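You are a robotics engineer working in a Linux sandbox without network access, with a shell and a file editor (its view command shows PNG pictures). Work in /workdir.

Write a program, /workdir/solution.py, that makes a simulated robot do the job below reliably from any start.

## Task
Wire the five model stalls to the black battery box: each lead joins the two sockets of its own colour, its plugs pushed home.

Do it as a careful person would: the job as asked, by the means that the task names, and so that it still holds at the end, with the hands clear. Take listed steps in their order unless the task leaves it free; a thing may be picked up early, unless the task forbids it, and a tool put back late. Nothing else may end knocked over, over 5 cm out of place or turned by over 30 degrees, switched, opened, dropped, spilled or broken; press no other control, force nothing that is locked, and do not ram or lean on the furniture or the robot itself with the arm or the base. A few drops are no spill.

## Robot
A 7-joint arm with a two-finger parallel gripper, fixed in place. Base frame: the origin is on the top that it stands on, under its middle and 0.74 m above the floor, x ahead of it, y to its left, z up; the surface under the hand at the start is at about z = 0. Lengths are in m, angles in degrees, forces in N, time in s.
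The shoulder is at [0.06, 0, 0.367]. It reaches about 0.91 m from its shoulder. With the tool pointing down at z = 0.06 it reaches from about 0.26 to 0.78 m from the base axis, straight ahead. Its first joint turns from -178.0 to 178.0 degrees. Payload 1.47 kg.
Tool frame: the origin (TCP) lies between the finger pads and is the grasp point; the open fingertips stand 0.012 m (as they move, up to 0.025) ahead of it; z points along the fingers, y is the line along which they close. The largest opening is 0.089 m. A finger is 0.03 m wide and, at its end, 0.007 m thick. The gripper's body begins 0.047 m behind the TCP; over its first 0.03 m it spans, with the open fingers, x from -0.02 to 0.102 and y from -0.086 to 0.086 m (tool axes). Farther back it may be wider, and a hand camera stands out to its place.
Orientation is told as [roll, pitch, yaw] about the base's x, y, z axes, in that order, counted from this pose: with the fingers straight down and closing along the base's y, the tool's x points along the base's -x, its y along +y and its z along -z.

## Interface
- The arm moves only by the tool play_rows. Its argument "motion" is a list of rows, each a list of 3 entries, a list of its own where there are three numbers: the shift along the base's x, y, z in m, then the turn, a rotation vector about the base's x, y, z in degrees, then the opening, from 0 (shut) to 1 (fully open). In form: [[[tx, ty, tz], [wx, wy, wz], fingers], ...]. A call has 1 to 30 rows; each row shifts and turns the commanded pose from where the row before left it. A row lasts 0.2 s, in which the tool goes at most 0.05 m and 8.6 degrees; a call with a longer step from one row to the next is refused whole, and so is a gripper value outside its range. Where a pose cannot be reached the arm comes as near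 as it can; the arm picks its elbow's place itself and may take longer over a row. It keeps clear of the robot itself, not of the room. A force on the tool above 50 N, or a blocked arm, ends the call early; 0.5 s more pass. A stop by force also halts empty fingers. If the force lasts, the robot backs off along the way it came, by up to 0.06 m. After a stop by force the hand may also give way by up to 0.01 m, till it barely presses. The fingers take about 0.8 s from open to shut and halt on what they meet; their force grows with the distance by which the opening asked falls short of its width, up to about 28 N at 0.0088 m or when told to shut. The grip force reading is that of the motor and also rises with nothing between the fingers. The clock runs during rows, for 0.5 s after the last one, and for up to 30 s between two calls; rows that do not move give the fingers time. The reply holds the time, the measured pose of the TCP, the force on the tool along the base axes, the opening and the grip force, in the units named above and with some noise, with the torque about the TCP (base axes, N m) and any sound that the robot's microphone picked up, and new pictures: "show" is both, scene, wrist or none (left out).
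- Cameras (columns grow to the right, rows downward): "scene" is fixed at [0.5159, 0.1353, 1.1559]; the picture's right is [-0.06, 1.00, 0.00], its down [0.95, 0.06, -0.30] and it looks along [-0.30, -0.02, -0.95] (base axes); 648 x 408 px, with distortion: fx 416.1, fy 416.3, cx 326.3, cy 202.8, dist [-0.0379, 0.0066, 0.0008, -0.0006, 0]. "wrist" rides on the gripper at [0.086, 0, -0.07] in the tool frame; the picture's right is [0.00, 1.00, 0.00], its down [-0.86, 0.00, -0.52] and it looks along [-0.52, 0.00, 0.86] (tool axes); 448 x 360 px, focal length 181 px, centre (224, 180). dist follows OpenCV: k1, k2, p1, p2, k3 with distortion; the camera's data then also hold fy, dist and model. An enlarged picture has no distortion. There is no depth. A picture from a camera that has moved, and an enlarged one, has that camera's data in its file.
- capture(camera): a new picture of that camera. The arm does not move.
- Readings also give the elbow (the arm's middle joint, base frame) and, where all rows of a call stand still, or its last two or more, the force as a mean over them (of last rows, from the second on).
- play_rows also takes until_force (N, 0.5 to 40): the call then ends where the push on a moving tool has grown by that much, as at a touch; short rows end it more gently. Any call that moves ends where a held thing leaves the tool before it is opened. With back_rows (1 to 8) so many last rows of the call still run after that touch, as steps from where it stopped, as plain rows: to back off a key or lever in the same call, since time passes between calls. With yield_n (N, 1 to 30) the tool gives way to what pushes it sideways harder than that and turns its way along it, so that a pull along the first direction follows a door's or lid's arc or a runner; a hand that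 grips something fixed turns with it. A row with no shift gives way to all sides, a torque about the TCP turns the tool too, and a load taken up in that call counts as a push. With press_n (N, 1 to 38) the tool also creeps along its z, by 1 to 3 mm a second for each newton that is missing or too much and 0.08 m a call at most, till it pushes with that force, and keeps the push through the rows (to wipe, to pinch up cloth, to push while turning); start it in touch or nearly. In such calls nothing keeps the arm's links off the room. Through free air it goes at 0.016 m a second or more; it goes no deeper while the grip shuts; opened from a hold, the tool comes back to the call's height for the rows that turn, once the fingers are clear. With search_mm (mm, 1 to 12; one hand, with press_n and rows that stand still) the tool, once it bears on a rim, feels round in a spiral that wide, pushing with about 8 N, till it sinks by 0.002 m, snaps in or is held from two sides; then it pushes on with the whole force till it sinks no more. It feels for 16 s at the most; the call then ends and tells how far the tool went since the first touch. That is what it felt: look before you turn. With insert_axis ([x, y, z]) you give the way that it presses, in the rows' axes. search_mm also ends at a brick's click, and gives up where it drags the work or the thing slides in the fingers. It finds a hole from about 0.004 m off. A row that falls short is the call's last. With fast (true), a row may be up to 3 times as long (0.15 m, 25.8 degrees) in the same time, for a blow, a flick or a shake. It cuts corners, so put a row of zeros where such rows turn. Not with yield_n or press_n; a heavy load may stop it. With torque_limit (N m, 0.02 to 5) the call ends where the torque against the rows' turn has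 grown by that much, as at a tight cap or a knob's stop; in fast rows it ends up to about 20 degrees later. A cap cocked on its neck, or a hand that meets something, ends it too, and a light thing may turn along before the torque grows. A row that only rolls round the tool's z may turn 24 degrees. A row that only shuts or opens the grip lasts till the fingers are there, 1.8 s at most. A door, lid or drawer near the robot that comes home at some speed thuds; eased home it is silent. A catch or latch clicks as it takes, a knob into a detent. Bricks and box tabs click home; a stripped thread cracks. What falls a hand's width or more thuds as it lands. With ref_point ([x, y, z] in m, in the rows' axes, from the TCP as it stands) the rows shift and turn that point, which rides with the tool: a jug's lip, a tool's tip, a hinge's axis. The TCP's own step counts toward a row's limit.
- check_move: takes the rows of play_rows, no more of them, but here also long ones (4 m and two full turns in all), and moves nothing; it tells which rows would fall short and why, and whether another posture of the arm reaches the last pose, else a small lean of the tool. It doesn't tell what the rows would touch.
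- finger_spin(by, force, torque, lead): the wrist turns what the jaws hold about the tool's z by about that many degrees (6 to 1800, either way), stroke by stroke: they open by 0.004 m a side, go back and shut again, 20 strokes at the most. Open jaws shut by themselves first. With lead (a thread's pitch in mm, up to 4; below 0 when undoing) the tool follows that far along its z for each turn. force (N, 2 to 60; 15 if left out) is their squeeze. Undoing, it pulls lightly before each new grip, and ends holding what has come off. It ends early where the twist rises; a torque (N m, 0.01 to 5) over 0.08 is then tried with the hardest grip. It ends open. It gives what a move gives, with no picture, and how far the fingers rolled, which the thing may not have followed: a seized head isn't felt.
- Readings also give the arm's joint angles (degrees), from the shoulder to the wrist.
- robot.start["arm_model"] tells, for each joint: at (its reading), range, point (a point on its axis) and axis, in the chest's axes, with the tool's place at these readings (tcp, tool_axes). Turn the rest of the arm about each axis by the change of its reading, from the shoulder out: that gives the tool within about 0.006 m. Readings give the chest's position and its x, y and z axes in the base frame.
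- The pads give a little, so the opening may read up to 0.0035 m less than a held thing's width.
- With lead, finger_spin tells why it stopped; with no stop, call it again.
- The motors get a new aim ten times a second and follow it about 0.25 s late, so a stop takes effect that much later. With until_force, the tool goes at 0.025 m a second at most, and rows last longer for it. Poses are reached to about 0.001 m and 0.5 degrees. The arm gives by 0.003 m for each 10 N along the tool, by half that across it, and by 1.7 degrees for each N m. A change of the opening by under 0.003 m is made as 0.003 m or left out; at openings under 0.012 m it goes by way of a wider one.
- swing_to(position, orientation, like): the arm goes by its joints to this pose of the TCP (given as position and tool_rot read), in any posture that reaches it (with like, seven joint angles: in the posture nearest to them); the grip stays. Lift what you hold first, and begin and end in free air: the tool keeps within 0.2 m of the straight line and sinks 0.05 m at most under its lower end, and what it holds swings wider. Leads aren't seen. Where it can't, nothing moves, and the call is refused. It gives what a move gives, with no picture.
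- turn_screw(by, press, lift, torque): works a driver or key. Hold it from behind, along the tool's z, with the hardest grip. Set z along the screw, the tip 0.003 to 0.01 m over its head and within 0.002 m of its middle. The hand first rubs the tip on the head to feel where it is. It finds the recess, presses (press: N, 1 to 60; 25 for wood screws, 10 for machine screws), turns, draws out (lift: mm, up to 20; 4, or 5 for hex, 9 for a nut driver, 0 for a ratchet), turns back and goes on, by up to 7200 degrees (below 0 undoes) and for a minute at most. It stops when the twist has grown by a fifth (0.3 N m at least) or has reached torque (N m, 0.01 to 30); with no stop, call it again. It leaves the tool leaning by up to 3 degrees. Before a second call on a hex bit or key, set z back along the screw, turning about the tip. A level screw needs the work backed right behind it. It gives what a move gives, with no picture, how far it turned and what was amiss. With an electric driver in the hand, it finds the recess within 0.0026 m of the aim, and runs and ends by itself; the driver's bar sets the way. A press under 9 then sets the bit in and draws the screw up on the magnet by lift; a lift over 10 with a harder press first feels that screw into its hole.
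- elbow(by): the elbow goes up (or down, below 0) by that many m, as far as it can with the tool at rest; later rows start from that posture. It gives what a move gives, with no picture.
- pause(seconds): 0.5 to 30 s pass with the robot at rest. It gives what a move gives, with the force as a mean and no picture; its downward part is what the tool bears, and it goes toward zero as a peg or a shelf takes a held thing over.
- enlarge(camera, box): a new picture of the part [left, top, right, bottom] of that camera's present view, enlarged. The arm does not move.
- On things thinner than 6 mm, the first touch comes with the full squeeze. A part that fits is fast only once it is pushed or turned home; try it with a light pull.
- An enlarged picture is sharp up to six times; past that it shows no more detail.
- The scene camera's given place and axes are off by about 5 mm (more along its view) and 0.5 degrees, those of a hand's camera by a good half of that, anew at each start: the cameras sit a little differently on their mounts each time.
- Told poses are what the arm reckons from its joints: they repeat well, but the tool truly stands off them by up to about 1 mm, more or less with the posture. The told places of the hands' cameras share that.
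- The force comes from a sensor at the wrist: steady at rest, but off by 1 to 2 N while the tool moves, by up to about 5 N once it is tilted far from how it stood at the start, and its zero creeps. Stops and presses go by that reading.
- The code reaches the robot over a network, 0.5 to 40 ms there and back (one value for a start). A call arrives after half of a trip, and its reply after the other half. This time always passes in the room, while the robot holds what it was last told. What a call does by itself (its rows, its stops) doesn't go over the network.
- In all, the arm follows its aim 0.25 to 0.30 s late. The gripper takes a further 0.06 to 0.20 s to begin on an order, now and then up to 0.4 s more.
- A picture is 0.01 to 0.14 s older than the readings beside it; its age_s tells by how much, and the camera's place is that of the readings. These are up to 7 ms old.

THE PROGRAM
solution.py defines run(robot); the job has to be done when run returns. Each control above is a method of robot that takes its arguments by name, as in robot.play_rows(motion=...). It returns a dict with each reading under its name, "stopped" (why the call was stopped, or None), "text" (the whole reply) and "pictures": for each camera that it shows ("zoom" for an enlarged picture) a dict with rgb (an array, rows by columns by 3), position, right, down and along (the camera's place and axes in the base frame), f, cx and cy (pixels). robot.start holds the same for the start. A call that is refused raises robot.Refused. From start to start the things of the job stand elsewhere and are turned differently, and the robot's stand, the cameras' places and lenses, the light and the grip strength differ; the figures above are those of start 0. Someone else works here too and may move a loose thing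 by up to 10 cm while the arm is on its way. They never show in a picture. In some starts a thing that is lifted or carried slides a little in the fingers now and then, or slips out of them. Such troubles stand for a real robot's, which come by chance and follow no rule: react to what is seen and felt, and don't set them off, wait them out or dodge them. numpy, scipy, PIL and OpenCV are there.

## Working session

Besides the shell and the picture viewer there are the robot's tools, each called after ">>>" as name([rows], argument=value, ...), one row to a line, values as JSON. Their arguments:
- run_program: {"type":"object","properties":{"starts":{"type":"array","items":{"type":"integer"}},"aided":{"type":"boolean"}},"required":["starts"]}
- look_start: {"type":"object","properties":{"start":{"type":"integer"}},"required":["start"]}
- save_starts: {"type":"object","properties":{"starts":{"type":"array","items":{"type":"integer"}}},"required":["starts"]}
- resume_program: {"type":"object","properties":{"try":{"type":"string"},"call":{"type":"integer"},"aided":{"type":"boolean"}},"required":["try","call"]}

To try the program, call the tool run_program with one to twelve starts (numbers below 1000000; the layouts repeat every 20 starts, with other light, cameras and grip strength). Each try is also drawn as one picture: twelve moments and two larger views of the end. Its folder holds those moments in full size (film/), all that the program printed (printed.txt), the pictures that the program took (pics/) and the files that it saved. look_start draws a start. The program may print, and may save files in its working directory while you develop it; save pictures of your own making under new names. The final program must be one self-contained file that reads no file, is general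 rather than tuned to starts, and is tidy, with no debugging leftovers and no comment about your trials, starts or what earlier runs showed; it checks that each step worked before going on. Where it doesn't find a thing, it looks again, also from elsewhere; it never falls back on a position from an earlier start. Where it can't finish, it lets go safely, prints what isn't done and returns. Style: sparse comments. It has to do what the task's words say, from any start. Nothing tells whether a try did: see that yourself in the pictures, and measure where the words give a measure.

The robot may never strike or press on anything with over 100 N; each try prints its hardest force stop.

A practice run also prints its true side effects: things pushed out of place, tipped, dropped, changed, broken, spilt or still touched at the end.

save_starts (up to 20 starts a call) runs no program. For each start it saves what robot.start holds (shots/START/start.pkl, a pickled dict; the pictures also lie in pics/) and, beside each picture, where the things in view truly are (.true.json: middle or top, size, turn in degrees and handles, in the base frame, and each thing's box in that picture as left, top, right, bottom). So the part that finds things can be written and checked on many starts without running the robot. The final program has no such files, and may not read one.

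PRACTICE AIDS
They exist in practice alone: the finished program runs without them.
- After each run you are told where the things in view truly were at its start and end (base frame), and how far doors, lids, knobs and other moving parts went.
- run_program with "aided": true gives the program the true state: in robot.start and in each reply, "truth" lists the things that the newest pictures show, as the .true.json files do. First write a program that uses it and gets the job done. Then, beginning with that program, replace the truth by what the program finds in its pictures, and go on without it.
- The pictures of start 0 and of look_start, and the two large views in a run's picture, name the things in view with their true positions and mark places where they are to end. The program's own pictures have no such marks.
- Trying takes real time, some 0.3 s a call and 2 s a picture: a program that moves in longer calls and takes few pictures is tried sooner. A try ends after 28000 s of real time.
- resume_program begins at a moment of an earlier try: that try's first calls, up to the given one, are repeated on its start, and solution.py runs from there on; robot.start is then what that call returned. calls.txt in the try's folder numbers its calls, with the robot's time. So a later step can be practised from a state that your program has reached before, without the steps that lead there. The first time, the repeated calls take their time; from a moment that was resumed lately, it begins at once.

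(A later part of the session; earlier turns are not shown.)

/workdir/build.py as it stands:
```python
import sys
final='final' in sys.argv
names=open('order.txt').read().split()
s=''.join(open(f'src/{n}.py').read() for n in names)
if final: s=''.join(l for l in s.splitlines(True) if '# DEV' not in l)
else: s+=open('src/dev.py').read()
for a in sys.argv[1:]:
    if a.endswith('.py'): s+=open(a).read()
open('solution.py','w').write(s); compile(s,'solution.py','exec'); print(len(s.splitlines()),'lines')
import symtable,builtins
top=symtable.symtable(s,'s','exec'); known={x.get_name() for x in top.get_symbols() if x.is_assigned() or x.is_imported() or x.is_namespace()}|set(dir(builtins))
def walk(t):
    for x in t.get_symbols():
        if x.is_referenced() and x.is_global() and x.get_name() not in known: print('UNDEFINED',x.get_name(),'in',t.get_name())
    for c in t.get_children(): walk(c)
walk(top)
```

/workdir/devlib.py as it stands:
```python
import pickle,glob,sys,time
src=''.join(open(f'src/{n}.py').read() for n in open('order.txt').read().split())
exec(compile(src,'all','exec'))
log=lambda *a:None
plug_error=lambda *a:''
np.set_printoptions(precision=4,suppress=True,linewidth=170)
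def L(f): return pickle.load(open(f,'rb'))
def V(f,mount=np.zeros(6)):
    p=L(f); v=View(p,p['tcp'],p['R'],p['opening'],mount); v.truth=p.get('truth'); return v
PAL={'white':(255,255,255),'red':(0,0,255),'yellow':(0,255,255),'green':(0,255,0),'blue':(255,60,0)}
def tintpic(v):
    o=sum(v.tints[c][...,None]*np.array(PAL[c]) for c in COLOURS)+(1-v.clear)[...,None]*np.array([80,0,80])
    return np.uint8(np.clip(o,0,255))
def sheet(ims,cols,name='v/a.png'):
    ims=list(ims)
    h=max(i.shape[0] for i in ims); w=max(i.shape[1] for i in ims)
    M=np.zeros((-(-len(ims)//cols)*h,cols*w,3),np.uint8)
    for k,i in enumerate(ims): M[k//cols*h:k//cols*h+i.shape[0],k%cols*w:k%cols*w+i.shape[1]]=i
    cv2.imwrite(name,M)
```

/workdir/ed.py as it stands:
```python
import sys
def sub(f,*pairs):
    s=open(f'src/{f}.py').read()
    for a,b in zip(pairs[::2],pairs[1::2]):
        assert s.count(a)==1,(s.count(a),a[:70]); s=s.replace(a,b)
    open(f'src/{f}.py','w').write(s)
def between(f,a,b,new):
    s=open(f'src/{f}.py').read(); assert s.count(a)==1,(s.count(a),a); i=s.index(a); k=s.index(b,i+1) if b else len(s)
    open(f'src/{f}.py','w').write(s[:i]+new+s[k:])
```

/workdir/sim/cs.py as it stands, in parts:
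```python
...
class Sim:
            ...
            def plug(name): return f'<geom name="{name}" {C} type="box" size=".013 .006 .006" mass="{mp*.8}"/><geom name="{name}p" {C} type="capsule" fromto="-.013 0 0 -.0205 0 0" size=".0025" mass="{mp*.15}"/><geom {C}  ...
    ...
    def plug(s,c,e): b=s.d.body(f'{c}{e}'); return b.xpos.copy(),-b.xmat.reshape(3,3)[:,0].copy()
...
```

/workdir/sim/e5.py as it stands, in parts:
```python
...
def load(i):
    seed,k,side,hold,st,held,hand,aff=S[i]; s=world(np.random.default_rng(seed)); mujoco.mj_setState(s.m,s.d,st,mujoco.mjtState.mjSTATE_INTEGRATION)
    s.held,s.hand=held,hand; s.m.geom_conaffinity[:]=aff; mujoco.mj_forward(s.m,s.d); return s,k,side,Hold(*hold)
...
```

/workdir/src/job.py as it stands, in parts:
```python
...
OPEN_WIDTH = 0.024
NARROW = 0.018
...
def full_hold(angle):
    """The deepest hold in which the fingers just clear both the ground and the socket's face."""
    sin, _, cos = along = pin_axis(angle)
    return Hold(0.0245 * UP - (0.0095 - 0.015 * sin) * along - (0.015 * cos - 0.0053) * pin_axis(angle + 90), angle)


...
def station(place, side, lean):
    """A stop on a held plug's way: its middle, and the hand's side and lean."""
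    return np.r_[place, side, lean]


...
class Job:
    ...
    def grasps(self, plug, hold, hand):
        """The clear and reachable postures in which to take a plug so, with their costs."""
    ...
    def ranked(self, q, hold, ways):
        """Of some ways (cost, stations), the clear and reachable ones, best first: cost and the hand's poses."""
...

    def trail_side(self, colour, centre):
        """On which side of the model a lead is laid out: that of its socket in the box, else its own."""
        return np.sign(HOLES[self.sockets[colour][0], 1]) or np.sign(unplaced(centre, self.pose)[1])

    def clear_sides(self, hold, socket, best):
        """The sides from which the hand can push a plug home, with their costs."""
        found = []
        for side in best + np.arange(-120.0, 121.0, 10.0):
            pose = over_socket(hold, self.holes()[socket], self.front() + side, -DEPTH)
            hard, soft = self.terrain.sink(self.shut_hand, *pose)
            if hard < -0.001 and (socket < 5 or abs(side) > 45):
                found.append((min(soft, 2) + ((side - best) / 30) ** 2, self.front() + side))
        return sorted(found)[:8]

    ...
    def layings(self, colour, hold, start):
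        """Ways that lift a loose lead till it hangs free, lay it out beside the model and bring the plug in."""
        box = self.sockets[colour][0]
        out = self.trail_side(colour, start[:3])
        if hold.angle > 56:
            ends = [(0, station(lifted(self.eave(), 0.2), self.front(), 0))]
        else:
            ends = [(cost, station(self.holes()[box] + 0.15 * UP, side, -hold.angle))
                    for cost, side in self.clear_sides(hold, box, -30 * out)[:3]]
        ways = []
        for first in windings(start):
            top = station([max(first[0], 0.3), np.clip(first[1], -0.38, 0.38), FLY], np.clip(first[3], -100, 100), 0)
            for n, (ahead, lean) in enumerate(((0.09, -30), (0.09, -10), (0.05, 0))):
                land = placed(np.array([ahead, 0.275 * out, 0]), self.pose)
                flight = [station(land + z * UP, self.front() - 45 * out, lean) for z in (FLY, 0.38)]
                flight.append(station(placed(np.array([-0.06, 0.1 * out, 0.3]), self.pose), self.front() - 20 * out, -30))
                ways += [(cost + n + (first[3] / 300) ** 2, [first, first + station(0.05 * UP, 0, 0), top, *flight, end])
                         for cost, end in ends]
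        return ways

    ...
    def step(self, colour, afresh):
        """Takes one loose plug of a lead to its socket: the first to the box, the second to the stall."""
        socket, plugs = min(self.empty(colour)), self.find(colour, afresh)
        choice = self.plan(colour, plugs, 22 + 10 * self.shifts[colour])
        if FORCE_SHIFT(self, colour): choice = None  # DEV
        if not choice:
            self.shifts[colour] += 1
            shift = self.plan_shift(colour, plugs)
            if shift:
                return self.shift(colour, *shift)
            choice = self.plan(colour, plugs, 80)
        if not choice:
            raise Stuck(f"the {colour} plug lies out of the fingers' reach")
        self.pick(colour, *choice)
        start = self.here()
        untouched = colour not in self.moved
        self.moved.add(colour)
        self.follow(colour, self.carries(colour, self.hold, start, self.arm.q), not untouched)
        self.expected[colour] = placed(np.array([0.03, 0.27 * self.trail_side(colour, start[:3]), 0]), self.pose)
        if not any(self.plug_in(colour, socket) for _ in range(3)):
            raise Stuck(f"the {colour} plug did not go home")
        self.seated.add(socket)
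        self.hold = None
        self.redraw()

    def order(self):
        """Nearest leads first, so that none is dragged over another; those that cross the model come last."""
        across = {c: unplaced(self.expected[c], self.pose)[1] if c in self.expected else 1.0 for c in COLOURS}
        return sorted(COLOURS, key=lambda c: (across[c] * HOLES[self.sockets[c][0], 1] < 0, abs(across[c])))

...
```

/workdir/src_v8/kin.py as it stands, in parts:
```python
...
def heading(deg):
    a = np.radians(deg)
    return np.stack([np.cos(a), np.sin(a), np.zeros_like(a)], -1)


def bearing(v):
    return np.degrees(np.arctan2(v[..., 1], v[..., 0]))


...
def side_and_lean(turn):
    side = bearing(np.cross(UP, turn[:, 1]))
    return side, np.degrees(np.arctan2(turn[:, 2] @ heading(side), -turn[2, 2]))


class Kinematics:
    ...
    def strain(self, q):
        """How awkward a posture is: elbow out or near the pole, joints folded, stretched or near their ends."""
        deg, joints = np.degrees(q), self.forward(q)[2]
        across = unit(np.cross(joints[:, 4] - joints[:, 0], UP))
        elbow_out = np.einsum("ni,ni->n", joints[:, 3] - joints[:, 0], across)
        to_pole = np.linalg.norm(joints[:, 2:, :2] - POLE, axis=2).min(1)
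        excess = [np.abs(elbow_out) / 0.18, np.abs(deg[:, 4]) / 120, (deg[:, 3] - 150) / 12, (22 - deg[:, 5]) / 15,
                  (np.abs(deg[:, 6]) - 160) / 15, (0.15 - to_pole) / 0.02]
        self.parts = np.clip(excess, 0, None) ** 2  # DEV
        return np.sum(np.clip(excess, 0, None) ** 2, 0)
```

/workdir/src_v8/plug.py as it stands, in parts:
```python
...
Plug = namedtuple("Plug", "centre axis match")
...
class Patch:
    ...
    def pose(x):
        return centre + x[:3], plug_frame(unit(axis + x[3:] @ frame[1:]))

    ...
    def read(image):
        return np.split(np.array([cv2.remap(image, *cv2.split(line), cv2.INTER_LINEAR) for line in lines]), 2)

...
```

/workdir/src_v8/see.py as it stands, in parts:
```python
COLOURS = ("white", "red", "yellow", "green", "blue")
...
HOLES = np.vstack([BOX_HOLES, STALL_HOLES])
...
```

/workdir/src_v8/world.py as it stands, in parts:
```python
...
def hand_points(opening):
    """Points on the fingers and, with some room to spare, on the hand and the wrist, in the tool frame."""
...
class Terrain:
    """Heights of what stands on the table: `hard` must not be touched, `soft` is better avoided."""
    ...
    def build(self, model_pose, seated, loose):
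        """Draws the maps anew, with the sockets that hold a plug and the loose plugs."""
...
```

View /workdir/v/a.png

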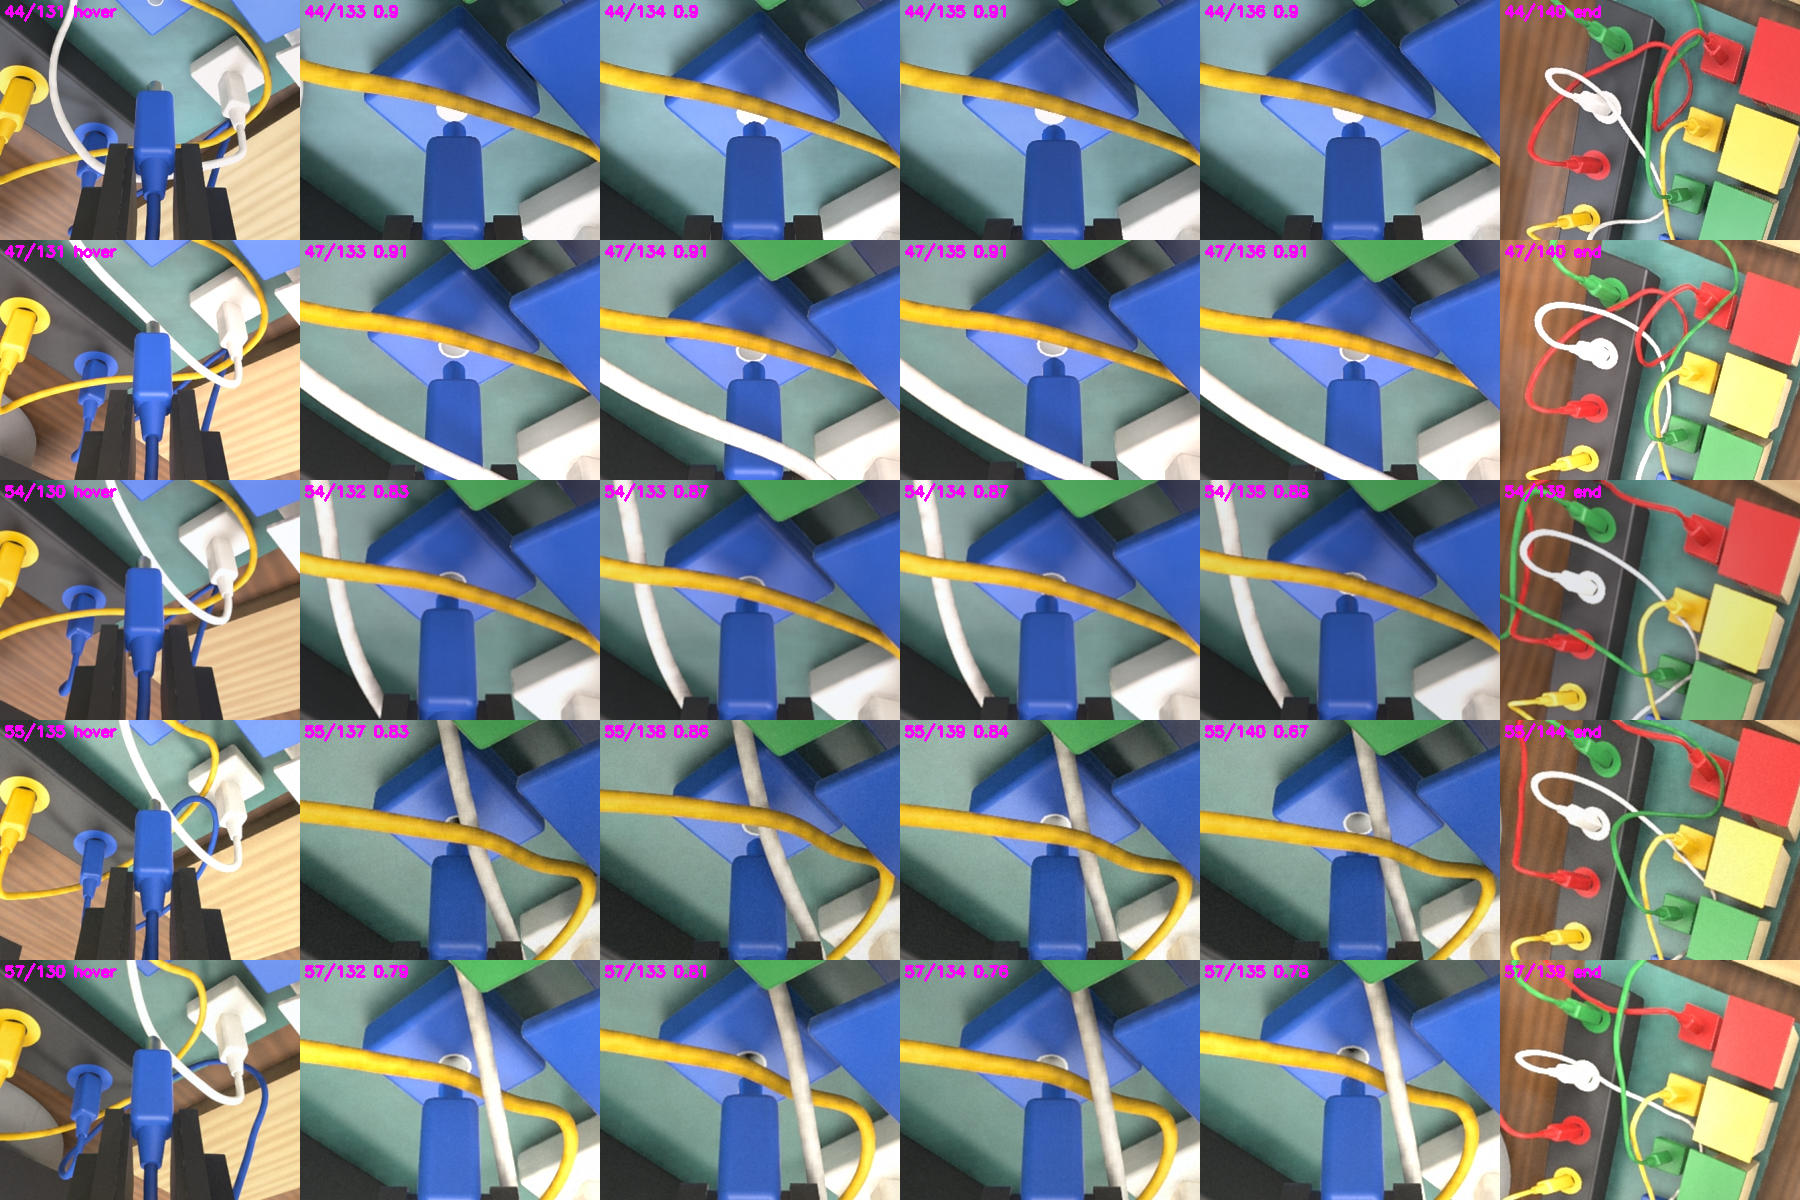

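```bash
cd /workdir && python3 - <<'E'
exec(open('ed.py').read())
between('job',"    def trail_side(self","    def clear_sides",'''    def trail_side(self, colour):
        """On which side of the model a lead is laid out, so that its slack will curl up over the model."""
        box, stall = HOLES[list(self.sockets[colour]), 1]
        return np.sign(box) or -np.sign(stall) or 1.0

''')
sub('job',"out = self.trail_side(colour, start[:3])","out = self.trail_side(colour)",
"0.27 * self.trail_side(colour, start[:3])","0.27 * self.trail_side(colour)",
"        return sorted(COLOURS, key=lambda c: (across[c] * HOLES[self.sockets[c][0], 1] < 0, abs(across[c])))",
"        return sorted(COLOURS, key=lambda c: (across[c] * self.trail_side(c) < 0, across[c] > 0, abs(across[c])))")
sub('kin',"(deg[:, 3] - 150) / 12, (22 - deg[:, 5]) / 15,\n                  (np.abs","(deg[:, 3] - 150) / 12, (42 - deg[:, 3]) / 7,\n                  (22 - deg[:, 5]) / 15, (np.abs")
E
grep -n "trail_side" src/*.py; sed -n '/def strain/,$p' src/kin.py; grep -h "^ways" runs/041_start{41,44,56,47}/log.txt | head -0; for s in 41 44 47 56; do grep -h " play_  " runs/041_start$s/log.txt | python3 -c "
import sys,re
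v=[]
for l in sys.stdin:
    m=re.findall(r'\[([^\]]*)\]',l); q=m[1].split(); 
    if len(q)==7 and int(q[3])<60: v.append(int(q[3]))
print(sorted(v))"; done
```

```text
src/job.py:353:    def trail_side(self, colour):
src/job.py:385:        out = self.trail_side(colour)
src/job.py:826:        self.expected[colour] = placed(np.array([0.03, 0.27 * self.trail_side(colour), 0]), self.pose)
src/job.py:836:        return sorted(COLOURS, key=lambda c: (across[c] * self.trail_side(c) < 0, across[c] > 0, abs(across[c])))
    def strain(self, q):
        """How awkward a posture is: elbow out or near the pole, joints folded, stretched or near their ends."""
        deg, joints = np.degrees(q), self.forward(q)[2]
        across = unit(np.cross(joints[:, 4] - joints[:, 0], UP))
        elbow_out = np.einsum("ni,ni->n", joints[:, 3] - joints[:, 0], across)
        to_pole = np.linalg.norm(joints[:, 2:, :2] - POLE, axis=2).min(1)
        excess = [np.abs(elbow_out) / 0.18, np.abs(deg[:, 4]) / 120, (deg[:, 3] - 150) / 12, (42 - deg[:, 3]) / 7,
                  (22 - deg[:, 5]) / 15, (np.abs(deg[:, 6]) - 160) / 15, (0.15 - to_pole) / 0.02]
        self.parts = np.clip(excess, 0, None) ** 2  # DEV
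        return np.sum(np.clip(excess, 0, None) ** 2, 0)
[49, 51, 55]
[56]
[52, 57, 59]
[28, 45, 50, 56]
```

```bash
cd /workdir && python3 - <<'E'
exec(open('ed.py').read())
sub('job',"        return sorted(COLOURS, key=lambda c: (across[c] * self.trail_side(c) < 0, across[c] > 0, abs(across[c])))",
"        return sorted(COLOURS, key=lambda c: (across[c] * self.trail_side(c) < 0, -self.trail_side(c), abs(across[c])))")
E
cat > t30.py <<'E'
exec(open('devlib.py').read())
import json,types
S=sorted(glob.glob('shots/9000[01]*'))
for d in S:
    st=L(d+'/start.pkl'); T={}
    for f in glob.glob(d+'/**/*.true.json',recursive=True):
        j=json.load(open(f)); 
        for t in (j if isinstance(j,list) else j.get('things',j)): T.setdefault(t['name'],[]).append(t)
    if 'model stall street' not in T: print(d,'no model'); continue
    m=T['model stall street'][0]; pose=np.array([*m['centre'][:2],np.radians(m['yaw']+90)]); pose[0]+=np.clip(.298-pose[0],0,.038)
    J=Job.__new__(Job); J.arm=types.SimpleNamespace(kin=Kinematics(st)); J.pose=pose; J.shut_hand,J.open_hand=hand_points(NARROW),hand_points(OPEN_WIDTH)
    J.sockets={'white': (3, 5), 'red': (2, 9), 'yellow': (1, 8), 'green': (4, 7), 'blue': (0, 6)}; J.seated=set()
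    t=Terrain.__new__(Terrain); t.clutter=np.zeros(np.int32(np.round((t.HIGH-t.LOW)/t.CELL)),np.float32); t.boards=[]; J.terrain=t; out=[]
    for c in ('white','yellow','green','red','blue'):
        t.build(pose,J.seated,[]); P=T.get(c+' plug')
        if P:
            p=min(P,key=lambda p:abs(p['centre'][1]-pose[1])); plug=Plug(np.array(p['centre']),heading(p['yaw']-90.),1); hold=full_hold(30.); best=(99,None)
            for cost,q in J.grasps(plug,hold,J.open_hand):
                W=J.ranked(q,hold,J.layings(c,hold,station(plug.centre,bearing(plug.axis),60)))
                if W and cost+W[0][0]<best[0]:
                    pl,tu=W[0][1][11]; best=(cost+W[0][0],round(side_and_lean(tu)[1]))
            out.append(f'{c[0]}{best[0]:.1f}/{best[1]}')
        J.seated|=set(J.sockets[c])
    print(d[-2:],pose[:2].round(3),*out)
E
timeout 500 python3 t30.py
```

```text
00 [ 0.298 -0.05 ] w0.9/-30 y2.4/-30 g1.5/-30 r1.8/-30 b1.6/-30
shots/900001 no model
shots/900002 no model
03 [ 0.298 -0.006] w0.9/-30 y2.2/-30 g2.8/-30 r1.6/-30 b1.5/-30
shots/900004 no model
05 [ 0.298 -0.001] w0.9/-30 y3.2/-30 g1.9/-30 r1.7/-30 b1.5/-30
06 [ 0.298 -0.054] w0.8/-30 y99.0/None g1.4/-30 r1.8/-30 b1.7/-30
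shots/900007 no model
shots/900008 no model
09 [0.298 0.056] w0.9/-30 y0.8/-30 g3.8/-30 r1.5/-30 b1.7/-30
10 [0.298 0.059] w99.0/None y0.8/-30 g3.9/-30 r1.5/-30 b1.6/-30
shots/900011 no model
shots/900012 no model
13 [0.298 0.046] w1.0/-30 y0.9/-30 g3.2/-30 r1.5/-30 b1.5/-30
shots/900014 no model
15 [0.298 0.002] w99.0/None y99.0/None g3.0/-30 r1.6/-30 b1.5/-30
shots/900016 no model
17 [0.27 0.1 ] w1.1/-30 y1.0/-30 g3.3/-30 r1.6/-30 b2.0/-30
18 [0.298 0.001] w0.9/-30 y3.1/-30 g2.4/-30 r1.6/-30 b1.6/-30
shots/900019 no model
```

```bash
cd /workdir && cat src/see.py src/plug.py
```

```text
COLOURS = ("white", "red", "yellow", "green", "blue")
LENS = np.array([0.086, 0.0, -0.07])


def ramp(x, zero, one):
    return np.clip((x - zero) / (one - zero), 0.0, 1.0)


def corners(x, y, z):
    return np.array([[a, b, c] for a in x for b in y for c in z])


def disc(radius, size=None):
    n = int(np.ceil(size or radius))
    r = np.hypot(*np.mgrid[-n:n + 1, -n:n + 1])
    return np.float32(np.clip(radius + 0.5 - r, 0, 1))


def ring_mean(image, inner, outer):
    kernel = disc(outer) - (disc(inner, outer) if inner else 0)
    return cv2.filter2D(image, -1, kernel / kernel.sum(), borderType=cv2.BORDER_CONSTANT)


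def tints_of(rgb, scale):
    """How much each pixel looks like each lead colour, from 0 to 1; `scale` is in pixels per metre."""
    rgb = cv2.GaussianBlur(np.float32(rgb) / 255, (0, 0), 0.6)
    red, green, blue = cv2.split(rgb)
    hue, sat, val = cv2.split(cv2.cvtColor(rgb, cv2.COLOR_RGB2HSV))
    hue = (hue + 60) % 360 - 60
    lit = ramp(val * sat, 0.06, 0.12)
    # Overexposed wood turns yellow and then white, but unlike a plug's highlight it does so over a wide area.
    clipped = ramp(green, 0.94, 0.98)
    glare = ramp(cv2.blur(clipped, (int(0.07 * scale) + 1,) * 2), 0.18, 0.28)
    pale = ramp(red, 0.96, 0.99) * ramp(blue - 0.6 * green, 0, 0.06)
    washed = ramp(green, 0.975, 0.995) * pale * (1 - glare) * ramp(blue, 0.94, 0.9)
    yellow = lit * ramp(hue + 30 * (sat - 0.4), 43, 49) * ramp(hue, 85, 72) * ramp(sat, 0.2, 0.3)
    tints = {
        "white": ramp(sat, 0.27, 0.15) * ramp(val, 0.45, 0.58) * (1 - glare * clipped * ramp(blue, 0.97, 0.92)),
        "red": lit * ramp(hue - 20 * (sat - 0.6), 11, 6) * ramp(hue, -30, -20)
        * ramp(sat + 0.15 * ramp(val, 0.75, 0.9), 0.33, 0.45),
        "yellow": np.maximum(yellow * (1 - pale), washed),
        "green": lit * ramp(hue, 72, 90) * ramp(hue, 152, 142) * ramp(sat, 0.15, 0.25),
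        "blue": lit * ramp(hue, 195, 207) * ramp(hue, 255, 242) * ramp(sat, 0.22, 0.36),
    }
    # A face that shines is pale, but keeps a rim of its colour.
    shine, face = ramp(val, 0.7, 0.8) * ramp(sat, 0.36, 0.3), np.ones((int(0.0055 * scale) * 2 + 1,) * 2)
    for colour in COLOURS[1:]:
        enclosed = shine * cv2.morphologyEx(tints[colour], cv2.MORPH_CLOSE, face)
        tints[colour] = np.maximum(tints[colour], enclosed)
        tints["white"] *= 1 - enclosed
    return tints


def finger_boxes(opening):
    """Boxes (x, y, z ranges in the tool frame) that hold the finger on the +y side."""
    half = opening / 2
    tip = 0.025 - 0.013 * (opening / 0.089) ** 2
    return [((-0.0155, 0.0155), (half, half + 0.0075), (tip - 0.046, tip)),
            ((-0.009, 0.009), (half, half + 0.0145), (tip - 0.046, tip - 0.008)),
            ((-0.013, 0.013), (half, half + 0.026), (tip - 0.06, tip - 0.038)),
            ((-0.012, 0.012), (half, 0.062 + 0.27 * opening), (tip - 0.09, tip - 0.06))]


class View:
    """A picture of the hand camera, with the camera's place corrected by `mount` and its colours by `cast`."""

    def __init__(self, picture, tcp, tool, opening, mount, cast=(1, 1, 1)):
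        self.raw = picture["rgb"]
        self.tcp, self.tool, self.opening = tcp, tool, opening
        self.told_origin = np.array(picture["position"], float)
        self.told_axes = np.column_stack([picture[k] for k in ("right", "down", "along")])
        self.f = picture["f"]
        self.centre = np.array([picture["cx"], picture["cy"]]) - 0.5
        self.set_mount(mount)
        self.clear = self.clear_of_hand()
        self.set_cast(cast)

    def set_cast(self, cast):
        # Overexposed parts show no cast, so the correction fades out toward full brightness.
        self.rgb = np.uint8(np.dstack([np.interp(self.raw[..., k], [0, 205, 255], [0.5, min(205 / c, 245), 255.5])
                                       for k, c in enumerate(cast)]))
        self.tints = {c: t * self.clear for c, t in tints_of(self.rgb, self.f / max(self.origin[2], 0.14)).items()}

    def set_mount(self, mount):
        self.origin = self.told_origin + self.told_axes @ mount[:3]
        self.axes = self.told_axes @ Rotation.from_rotvec(mount[3:]).as_matrix()

    def depth(self, points):
        return (points - self.origin) @ self.axes[:, 2]

    def project(self, points):
        d = (points - self.origin) @ self.axes
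        return self.centre + self.f * d[..., :2] / np.maximum(d[..., 2:], 0.004)

    def ray(self, pixel):
        d = (np.asarray(pixel, float) - self.centre) / self.f
        return unit(d @ self.axes[:, :2].T + self.axes[:, 2])

    def on_level(self, pixel, z):
        ray = self.ray(pixel)
        return self.origin + ray * (z - self.origin[2]) / ray[..., 2:]

    def sample(self, image, points):
        pixel = np.float32(self.project(points))
        shape = pixel.shape[:-1]
        pixel = pixel.reshape(1, -1, 2) if len(shape) != 2 else pixel
        return cv2.remap(image, pixel[..., 0], pixel[..., 1], cv2.INTER_LINEAR).reshape(shape + image.shape[2:])

    def clear_of_hand(self):
        clear = np.ones(self.raw.shape[:2], np.float32)
        boxes = [corners(*b) * [1, s, 1] for b in finger_boxes(self.opening) for s in (-1, 1)]
        for box in boxes + [corners((-0.03, 0.028), (-0.058, 0.058), (-0.075, -0.044))]:
            pixel = np.clip(self.project(self.tcp + box @ self.tool.T), -5000, 5000)
            cv2.fillConvexPoly(clear, cv2.convexHull(np.int32(pixel)), 0.0)
        return clear


def grid(low, high, cell, z):
    x, y = np.meshgrid(np.arange(low[0], high[0], cell), np.arange(low[1], high[1], cell), indexing="ij")
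    return np.dstack([x, y, np.full_like(x, z)])


def plan_view(views, layer, points):
    """Mean of a layer of the views at the points, over the views that show each point."""
    total = sum(v.sample((layer(v).T * v.clear.T).T, points) for v in views)
    seen = sum(v.sample(v.clear, points) for v in views)
    return (total.T / np.maximum(seen, 0.5).T).T


# The model in its own frame: x from the battery box to the stalls, y along the rows.
SLOTS = np.arange(-2, 3)
BOX_HOLES = np.array([[-0.070, 0.052 * k, 0.042] for k in SLOTS])
STALL_HOLES = np.array([[0.010, 0.064 * k, 0.028] for k in SLOTS])
HOLES = np.vstack([BOX_HOLES, STALL_HOLES])
ROOFS = np.array([[0.073, 0.064 * k, 0.075] for k in SLOTS])


def placed(points, pose):
    c, s = np.cos(pose[2]), np.sin(pose[2])
    return points @ np.array([[c, s, 0], [-s, c, 0], [0, 0, 1]]) + [pose[0], pose[1], 0.0]


def unplaced(points, pose):
    return placed(points - [pose[0], pose[1], 0.0], (0.0, 0.0, -pose[2]))


def find_model(views, sockets=None, last=None):
    """Rough pose of the model from its coloured rings, blocks and roofs; how well it fits, and the last pose."""
    low, high, cell, border = np.array([-0.05, -0.6]), np.array([0.7, 0.7]), 0.003, 60
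    yaws = np.radians(np.arange(-60, 60, 1.5))
    if last is not None:
        low, high, yaws = last[:2] - 0.3, last[:2] + 0.3, last[2] + yaws
    parts = []
    for spots, first, inner, outer, rim in ((BOX_HOLES, 0, 0.006, 0.012, 0.024), (STALL_HOLES, 5, 0, 0.014, 0.03),
                                            (ROOFS, 5, 0, 0.025, 0.05)):
        points = grid(low, high, cell, spots[0, 2])
        answers = []
        for colour in COLOURS:
            tint = plan_view(views, lambda v: v.tints[colour], points)
            answer = ring_mean(tint, inner / cell, outer / cell) - ring_mean(tint, 1.35 * outer / cell, rim / cell)
            answers.append(np.pad(np.clip(answer, 0, 0.7), border))
        if sockets:
            parts += [(spots[sockets[c][first > 0] - first], answer) for c, answer in zip(COLOURS, answers)]
        else:
            parts += zip(spots, [np.max(answers, 0)] * 5)
    rows, cols = points.shape[:2]
    scores = np.zeros((len(yaws), rows, cols), np.float32)
    for score, yaw in zip(scores, yaws):
        for spot, answer in parts:
            i, j = np.int32(np.round(placed(spot, (0, 0, yaw))[:2] / cell)) + border
            score += answer[i:i + rows, j:j + cols] / len(parts)
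    k, i, j = np.unravel_index(scores.argmax(), scores.shape)
    stays = scores[len(yaws) // 2, rows // 2 - 1:rows // 2 + 2, cols // 2 - 1:cols // 2 + 2].max()
    return np.array([*points[i, j, :2], yaws[k]]), scores.max(), stays


def cast_of(views, pose):
    """The light's colour, as red, green and blue over green, from the black top of the battery box."""
    points = placed(corners((-0.088, -0.052), np.linspace(-0.12, 0.12, 30), [0.042]), pose)
    samples = np.vstack([v.sample(np.float32(v.raw) + 1, points)[v.sample(v.clear, points) > 0.9] for v in views])
    return np.median(samples / samples[:, 1:2], 0) / [1.03, 1, 1]


def find_hole(view, place, on_box, reach):
    """The socket's centre, on the level of `place` and within `reach` of it, or None."""
    cell = 0.0004
    span = (0.017 if on_box else 0.009) / cell
    n = int(np.ceil(span)) + int(reach / cell)
    points = grid((-n, -n), (n + 1, n + 1), 1, 0) * cell + place
    rgb = view.sample(np.float32(view.rgb), points)
    if on_box:
        feature = rgb.max(2)
        pattern = disc(0.012 / cell, span) - disc(0.0063 / cell, span)
    else:
        middle = rgb[n - 25:n + 26, n - 25:n + 26].reshape(-1, 3)
        feature = np.minimum(np.linalg.norm(rgb - np.median(middle, 0), axis=2), 70).astype(np.float32)
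        pattern = disc(0.0037 / cell, span)
    match = cv2.matchTemplate(feature, pattern, cv2.TM_CCOEFF_NORMED)
    i, j = np.unravel_index(match.argmax(), match.shape)
    if match[i, j] < 0.6 or not (0 < i < len(match) - 1 and 0 < j < len(match) - 1):
        return None
    fine = [(a - c) / (2 * (a - 2 * b + c) - 1e-9) for a, b, c in (match[i - 1:i + 2, j], match[i, j - 1:j + 2])]
    found = place + cell * np.array([i + fine[0] - len(match) // 2, j + fine[1] - len(match) // 2, 0])
    around = found + span * cell * heading(np.arange(0, 360, 45))
    return found if view.sample(view.clear, around).min() > 0.5 else None


def sight_holes(views, pose, reach, skip=()):
    sights = []
    for view in views:
        for k, place in enumerate(placed(HOLES, pose)):
            found = None if k in skip else find_hole(view, place, k < 5, reach)
            if found is not None:
                sights.append((view, k, view.project(found)))
    return sights


def misses(sights, holes):
    return np.array([(v.project(holes[k]) - pixel) * v.depth(holes[k]) / v.f for v, k, pixel in sights])


# A plug in its own frame: the origin in the middle of its body, x toward the pin.
Plug = namedtuple("Plug", "centre axis match")
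TIP = 0.023
HELD = 0.0105
BODY = np.vstack([corners((-a - 0.0012, a), (-b, b), (-c, c)) for a, b, c in
                  ((0.013, 0.0046, 0.0046), (0.0116, 0.006, 0.0046), (0.0116, 0.0046, 0.006))])
PIN = corners((0.013, TIP), (-0.0025, 0.0025), (-0.0025, 0.0025))
RELIEF = np.array([[x, r * np.cos(a), r * np.sin(a)] for a in np.radians(np.arange(0, 360, 45))
                   for x, r in ((-0.014, 0.0043), (-0.0247, 0.0027), (-0.029, 0.0017))])


def plug_frame(axis):
    across = unit(np.cross(UP, axis) + [1e-9, 0, 0])
    return np.array([axis, across, np.cross(axis, across)])


def outside(pixels, shape):
    """How far each pixel lies outside the convex hull of the shape's pixels."""
    hull = cv2.convexHull(np.float32(shape), returnPoints=False)[:, 0]
    first, second = shape[hull], shape[np.roll(hull, -1)]
    normals = unit((second - first)[:, ::-1] * [1, -1])
    return (pixels @ normals.T - (normals * first).sum(1)).max(1)


class Patch:
    """Samples of one colour in a view, round the place where a plug is sought."""

    def __init__(self, view, tint, usable, place, span=0.036, n=56):
        self.view = view
        self.scale = view.f / view.depth(place)
        steps = np.linspace(-span, span, n) * self.scale
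        pixels = np.float32(np.dstack(np.meshgrid(steps, steps)) + view.project(place))
        smooth = cv2.GaussianBlur(tint, (0, 0), max(0.3, 0.35 * (steps[1] - steps[0])))
        keep = cv2.remap(usable, pixels[..., 0], pixels[..., 1], cv2.INTER_LINEAR) > 0.9
        self.tint = cv2.remap(smooth, pixels[..., 0], pixels[..., 1], cv2.INTER_LINEAR)[keep]
        self.pixels = pixels[keep].astype(float)

    def gap(self, centre, frame):
        return np.minimum(*[outside(self.pixels, self.view.project(centre + part @ frame))
                            for part in (BODY, RELIEF)]) / self.scale

    def misfit(self, centre, frame, blur):
        return ramp(self.gap(centre, frame), blur, -blur) - self.tint

    def match(self, centre, frame):
        """The colour's share inside the outline, less its share just round it."""
        gap = self.gap(centre, frame)
        inner, rim = self.tint[gap < -0.0006], self.tint[(gap > 0.0012) & (gap < 0.007)]
        return inner.mean() - rim.mean() if len(inner) > 50 and len(rim) > 80 else 0.0


def fit_plug(patches, centre, axis, slack=(0.02, 0.02, 0.02, 1.0, 0.3), blurs=(0.003, 0.0012)):
    """The pose near the given one whose outline fits the patches: centre, axis and match."""
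    slack, frame = np.array(slack), plug_frame(axis)

    def pose(x):
        return centre + x[:3], plug_frame(unit(axis + x[3:] @ frame[1:]))

    def residual(x, blur):
        return np.concatenate([p.misfit(*pose(x), blur) for p in patches] + [2 * x / slack])

    x = np.zeros(5)
    for blur in blurs:
        x = least_squares(residual, x, args=(blur,), x_scale=[1, 1, 1, 60, 60], max_nfev=14, ftol=1e-4).x
    centre, frame = pose(x)
    return Plug(centre, frame[0], float(np.mean([p.match(centre, frame) for p in patches])))


def plug_spots(views, tints, around, reach):
    """Places where all the views show a lump of the colour as thick as a plug."""
    cell, levels = 0.002, np.arange(0.006, 0.1, 0.005)
    answers = []
    for z in levels:
        points = grid(around[:2] - reach, around[:2] + reach, cell, z)
        tint = np.min([v.sample(t, points) for v, t in zip(views, tints)], 0)
        answers.append(ring_mean(tint, 0, 2.2) + 0.5 * ring_mean(tint, 2.2, 5.5)
                       - 1.5 * ring_mean(tint, 8.5, 11.5) - z)
    best = np.max(answers, 0)
    peaks = np.argwhere((best == cv2.dilate(best, np.ones((11, 11)))) & (best > 0.7))
    peaks = sorted(peaks, key=lambda p: -best[p[0], p[1]])[:6]
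    return [np.array([*points[i, j, :2], levels[np.argmax([a[i, j] for a in answers])]]) for i, j in peaks]


def find_plugs(views, colour, usable, around, reach):
    """The loose plugs of a colour; `usable` masks out what else has that colour in each view."""
    tints = [v.tints[colour] * u for v, u in zip(views, usable)]
    plugs = []
    for spot in plug_spots(views, tints, around, reach):
        patches = [Patch(v, t, u, spot) for v, t, u in zip(views, tints, usable)]
        axes = heading(np.arange(0.0, 360.0, 20.0))
        axis = min(axes, key=lambda a: sum(np.sum(p.misfit(spot, plug_frame(a), 0.003) ** 2) for p in patches))
        first = fit_plug(patches, spot, axis)
        plug = max(first, fit_plug(patches, first.centre, -first.axis), key=lambda p: p.match)
        if plug.match > 0.55:
            plugs.append(plug)
    kept = []
    for plug in sorted(plugs, key=lambda p: p.centre[2] - p.match):
        if all(np.linalg.norm(v.project(plug.centre) - v.project(p.centre)) * v.depth(p.centre) / v.f > 0.009
               for p in kept for v in views):
            kept.append(plug)
    return kept


def trace_cord(views, colour, plug, terrain):
    """Points a centimetre apart on the cord behind a plug, as far as the views show it."""
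    bends, rises = (a.ravel() for a in np.meshgrid(np.arange(-80.0, 81.0, 8), np.arange(-0.008, 0.0081, 0.002)))
    paths, scores = plug.centre - np.outer([0.016, 0.026], plug.axis)[None], np.zeros(1)
    tints = [cv2.dilate(v.tints[colour], np.ones((3, 3))) + v.tints[colour] for v in views]
    for _ in range(16):
        last = paths[:, -1, None]
        ends = last + 0.01 * heading(bearing(last - paths[:, -2, None]) + bends) + rises[:, None] * UP
        lying = terrain.at(terrain.ground, ends) + 0.0017
        along = np.linspace(last, ends, 5)[1:]
        seen = np.min([np.mean([v.sample(t, a) for a in along], 0) for v, t in zip(views, tints)], 0) / 2
        total = scores[:, None] + seen - np.abs(bends) / 200 - (rises / 0.015) ** 2 - 15 * np.abs(ends[..., 2] - lying)
        i, k = np.unravel_index(np.argsort(-total, None)[:150], total.shape)
        if seen[i, k].max() < 0.25:
            break
        paths, scores = np.concatenate([paths[i], ends[i, k, None]], 1), total[i, k]
    return paths[0]


# How a plug sits in the hand: its middle in the tool frame, and its pin's angle from the tool's z toward x.
Hold = namedtuple("Hold", "centre angle")


def pin_axis(angle):
    a = np.radians(angle)
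    return np.stack([np.sin(a), np.zeros_like(a), np.cos(a)], -1)


def held_edges(end_on, on_edge):
    """A held plug's edges as the hand camera sees them: `end_on` if its front face shows, `on_edge` if it is rolled.

    Rows: along, toward the camera, across, radius there (mm), the edge's normal in the picture (deg), weight.
    """
    far = 1 if end_on else -1
    if on_edge:
        rows = [(10.5, -far * (4.9 - y), y, 2.5, normal, 2) for y, normal in ((2, 22.5), (3.2, 22.5), (4.9, 45))]
        rows += [(s, 0, 4.9, 2.5, 90, 1) for s in (-7, -3, 1, 5, 9)] + [(-11.7, 0, 4.9, 2.5, 135, 2)]
    else:
        rows = [(10.5, -3.5 * far, y, 2.5, 0, 2) for y in (3.0, 3.6, 4.2)] + [(10.5, -3.5 * far, 3.5, 2.5, 45, 2)]
        rows += [(s, 3.5, 3.5, 2.5, 90, 1) for s in (-7, -3, 1, 5, 9)]
        rows += [(-11.7, 3.5 * far, 3.5, 2.5, normal, 1.5) for normal in (135, 180)]
    rows += [(s, 0, 0, r, 90, 1) for s, r in ((-18.9, 3.6), (-21, 3.25), (-23.1, 2.95))]
    rows += [(-24.65, 1.6 * far, 2.2, 0, 135, 2), (-24.65, 0.7 * far, 2.6, 0, 112.5, 2)]
    if not end_on:
        rows += [(s, r * np.cos(a), r * np.sin(a), 0, normal, 0.7) for s, r in ((-14.2, 4.3), (-24.65, 2.7))
                 for a, normal in ((0.15, 0), (0.6, 22.5))]
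    rows += [(18, 0, 0, 2.5, 90, 0.7), (20, 0, 0, 2.5, 90, 0.7), (21.7, 0, 0, 1.8, 67.5, 1.5),
             (22.7, -1.1 * far, 0.4, 0, 0, 2)]
    rows += [(10.5, 3.5, y, 2.5, 0, 1) for y in (0.6, 1.7) if not end_on and not on_edge]
    rows = np.array(rows) * [0.001, 0.001, 0.001, 0.001, 1, 1]
    return np.vstack([rows, rows * [1, 1, -1, 1, -1, 1]])


def edge_maps(rgb):
    """How clearly each pixel lies on an edge, for eight directions of the edge, one under another."""
    image = cv2.GaussianBlur(np.sqrt(np.float32(rgb) / 255 + 0.03), (0, 0), 0.9)
    gx, gy = cv2.Sobel(image, -1, 1, 0), cv2.Sobel(image, -1, 0, 1)
    strongest = cv2.dilate(np.sqrt((gx ** 2 + gy ** 2).sum(2)), np.ones((5, 5))) + 0.12
    slopes = [np.linalg.norm(gx * np.sin(a) - gy * np.cos(a), axis=2) for a in np.radians(np.arange(8) * 22.5)]
    return np.float32(np.vstack([(slopes[k] - 0.7 * slopes[k - 4]) / strongest for k in range(8)]))


def edge_scores(view, maps, centres, angles, skews):
    scores, height = np.zeros(len(angles)), len(view.rgb)
    for end_on in np.unique(angles > 54):
        edges, some = held_edges(end_on, view.opening > 0.0145), (angles > 54) == end_on
        axes = pin_axis(angles[some]) + np.outer(np.radians(skews[some]), [0, 1, 0])
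        frames = np.stack([axes, pin_axis(angles[some] + 90), np.broadcast_to([0, 1, 0], axes.shape)], 1)
        points = view.tcp + (centres[some, None] + edges[:, :3] @ frames) @ view.tool.T
        pixels = view.project(points)
        pixels += view.f * edges[:, 3:4] * heading(edges[:, 4] - 90)[:, :2] / view.depth(points)[..., None]
        rows = np.clip(pixels[..., 1], 0, height - 1) + height * (np.round(edges[:, 4] / 22.5) % 8)
        values = cv2.remap(maps, np.float32(pixels[..., 0]), np.float32(rows), cv2.INTER_LINEAR)
        scores[some] = values @ edges[:, 5] / edges[:, 5].sum()
    return scores


def fit_hold(view, hold, slide, swing):
    """The hold that fits the edges in a view, within that much slide and swing about the grip; and its score."""
    maps, lever = edge_maps(view.rgb), np.clip((hold.centre[0] + 0.006) / 1.3, 0, 0.013)
    grip = (hold.centre - lever * pin_axis(hold.angle)) * [1, 0, 1]
    # Along the plug, along the line of sight, across the fingers, swing and skew.
    best, steps = np.array([0, 0, 0, hold.angle, 0]), np.array([0.0004, 0.0015, 0.00025, 1.6, 1.0])
    across, along = (0, 0, 9, 0, 5), (int(slide / 0.0004), int(slide / 0.003), 0, int(swing / 1.6), 0)
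    for scale, counts, blur in ((1, across, 3), (1, along, 3), (1, across, 1), (0.33, (4, 3, 1, 4, 1), 1)):
        x = best + scale * steps * np.stack(np.meshgrid(*[np.arange(-n, n + 1) for n in counts]), -1).reshape(-1, 5)
        axes = pin_axis(x[:, 3])
        centres = grip + (x[:, :1] + lever) * axes + x[:, 1:2] * pin_axis(-40.0) + x[:, 2:3] * [0, 1, 0]
        scores = edge_scores(view, cv2.dilate(maps, np.ones((blur, blur))), centres, x[:, 3], x[:, 4])
        strays = (x - [0, 0, 0, hold.angle, 0]) / [0.6 * slide, 0.4 * slide, 0.003, swing, 5]
        k = np.argmax(scores - 0.02 * (strays ** 2).sum(1))
        best = x[k]
    return Hold(centres[k] + [0, TIP * np.radians(best[4]), 0], best[3]), scores[k]


def cord_by(view, hole, reach, hold, colours):
    """The bearing from a hole toward a cord of these colours that passes within `reach` of it, or None.

    A cord that hangs higher in the line of sight looks too wide to count.
    """
    free, frame = view.clear.copy(), np.array([pin_axis(hold.angle), [0, 1, 0], pin_axis(hold.angle + 90)])
    for part in (BODY, PIN):
        outline = view.project(view.tcp + (hold.centre + part @ frame) @ view.tool.T)
        cv2.fillConvexPoly(free, cv2.convexHull(np.int32(outline)), 0.0)
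    toward, offset, level, bend = (a.reshape(-1, 1) for a in np.meshgrid(
        np.arange(0.0, 360.0, 5.0), np.arange(0, reach, 0.0004), (0.0017, 0.005), (-20, -10, 0, 10, 20)))
    along = np.linspace(-0.014, 0.014, 21)
    points = hole + level[..., None] * UP + (offset + bend * along ** 2)[..., None] * heading(toward)
    points += along[:, None] * heading(toward + 90)
    pixels = view.project(points)
    across = view.f * heading(bearing(np.gradient(pixels, axis=1)) + 90)[..., :2] / view.depth(points)[..., None]
    lines = np.float32([pixels + d * across for d in (-0.0008, 0.0008, -0.0024, 0.0024)])

    def read(image):
        return np.split(np.array([cv2.remap(image, *cv2.split(line), cv2.INTER_LINEAR) for line in lines]), 2)

    seen, tints = np.min(read(free), (0, 1)), tints_of(view.rgb, 0)
    weights = seen * ramp(np.linalg.norm(np.subtract(*read(np.float32(view.rgb))), axis=-1).min(0), 25, 55)
    scores = np.zeros(len(toward))
    for inner, outer in (read(tints[c]) for c in colours):
        scores = np.maximum(scores, np.sum(weights * ramp(inner.min(0) - outer.max(0), 0, 1), 1) / (seen.sum(1) + 2))
    log('  odd', scores.max().round(2), offset[scores.argmax()] * 1000)  # DEV
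    return toward[scores.argmax(), 0] if scores.max() > 0.36 else None
```

```bash
cd /workdir && python3 build.py final && awk 'length>120{print FILENAME":"FNR": "length}' solution.py; python3 -m pyflakes solution.py 2>&1 | head; python3 - <<'E'
import ast,re,collections
s=open('/workdir/solution.py').read(); t=ast.parse(s)
words=collections.Counter(re.findall(r'[A-Za-z_]\w*',s))
defs=[n.name for n in ast.walk(t) if isinstance(n,(ast.FunctionDef,ast.ClassDef))]+[x.id for n in t.body if isinstance(n,ast.Assign) for tt in n.targets for x in ast.walk(tt) if isinstance(x,ast.Name)]
print('unused',[d for d in defs if words[d]<2])
for f in ast.walk(t):
    if isinstance(f,ast.FunctionDef):
        st={n.id for n in ast.walk(f) if isinstance(n,ast.Name) and isinstance(n.ctx,ast.Store)}|{a.arg for a in f.args.args}
        ld={n.id for n in ast.walk(f) if isinstance(n,ast.Name) and isinstance(n.ctx,ast.Load)}
        u=st-ld-{'_','self'}
        if u: print(f.name,u)
attrs=collections.Counter((n.attr,type(n.ctx).__name__) for n in ast.walk(t) if isinstance(n,ast.Attribute))
print([a for a,c in attrs if c=='Store' and (a,'Load') not in attrs])
E
grep -n "#" solution.py; python3 build.py
```

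```text
python3.13: No module named pyflakes
257:    # Overexposed wood turns yellow and then white, but unlike a plug's highlight it does so over a wide area.
271:    # A face that shines is pale, but keeps a rim of its colour.
305:        # Overexposed parts show no cast, so the correction fades out toward full brightness.
356:# The model in its own frame: x from the battery box to the stalls, y along the rows.
448:# A plug in its own frame: the origin in the middle of its body, x toward the pin.
570:# How a plug sits in the hand: its middle in the tool frame, and its pin's angle from the tool's z toward x.
632:    # Along the plug, along the line of sight, across the fingers, swing and skew.
835:                # Under load the arm bends outward, which would tilt the plug and jam it.
846:            # A plug's place is least sure along the camera's line of sight, and the first touch tells of that.
956:    # Moving and looking
1027:    # The model
1121:    # Loose plugs
1186:    # Planning
1374:    # Handling
1505:            # The arm gives under the push, and lags by that much.
1597:                # A cord that has sprung back may stay on the other side.
1867 linesTraceback (most recent call last):
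  File "/workdir/build.py", line 9, in <module>
    open('solution.py','w').write(s); compile(s,'solution.py','exec'); print(len(s.splitlines()),'lines')
                                      ~~~~~~~^^^^^^^^^^^^^^^^^^^^^^^^
  File "solution.py", line 1106
    def make_room(self):
IndentationError: expected an indented block after 'if' statement on line 1104
Traceback (most recent call last):
  File "<stdin>", line 2, in <module>
IndentationError: expected an indented block after 'if' statement on line 1104
```

```bash
cd /workdir && grep -c HOOKED runs/035_*/log.txt runs/041_*/log.txt | grep -v ":0"; grep -n -B1 "# DEV" src/job.py src/push.py src/plug.py src/kin.py | grep -v DEV | grep ":$\|: *$\|:\s*$" | head -20; grep -h STUCK runs/035_*/log.txt runs/041_*/log.txt | sort | uniq -c
```

```text
src/job.py-221-        if score > max(1.15 * stays + 0.02, 0.12):
src/job.py-231-        if not self.check_model([view]) and not self.check_model([view, self.view()]):
src/job.py-772-        if not arm.feel_along([(back, arm.turn)]):
src/job.py-775-        if not arm.feel_along([(lifted(back, HIGH), arm.turn)]):
src/job.py-793-            except Stuck as trouble:
src/job.py-876-                if k in bare and max(shares, default=1) < 0.15:
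src/job.py-894-def run(robot):
      1 STUCK the arm was held back on its way with the white plug
      1 STUCK the hand cannot be brought over the yellow plug
```

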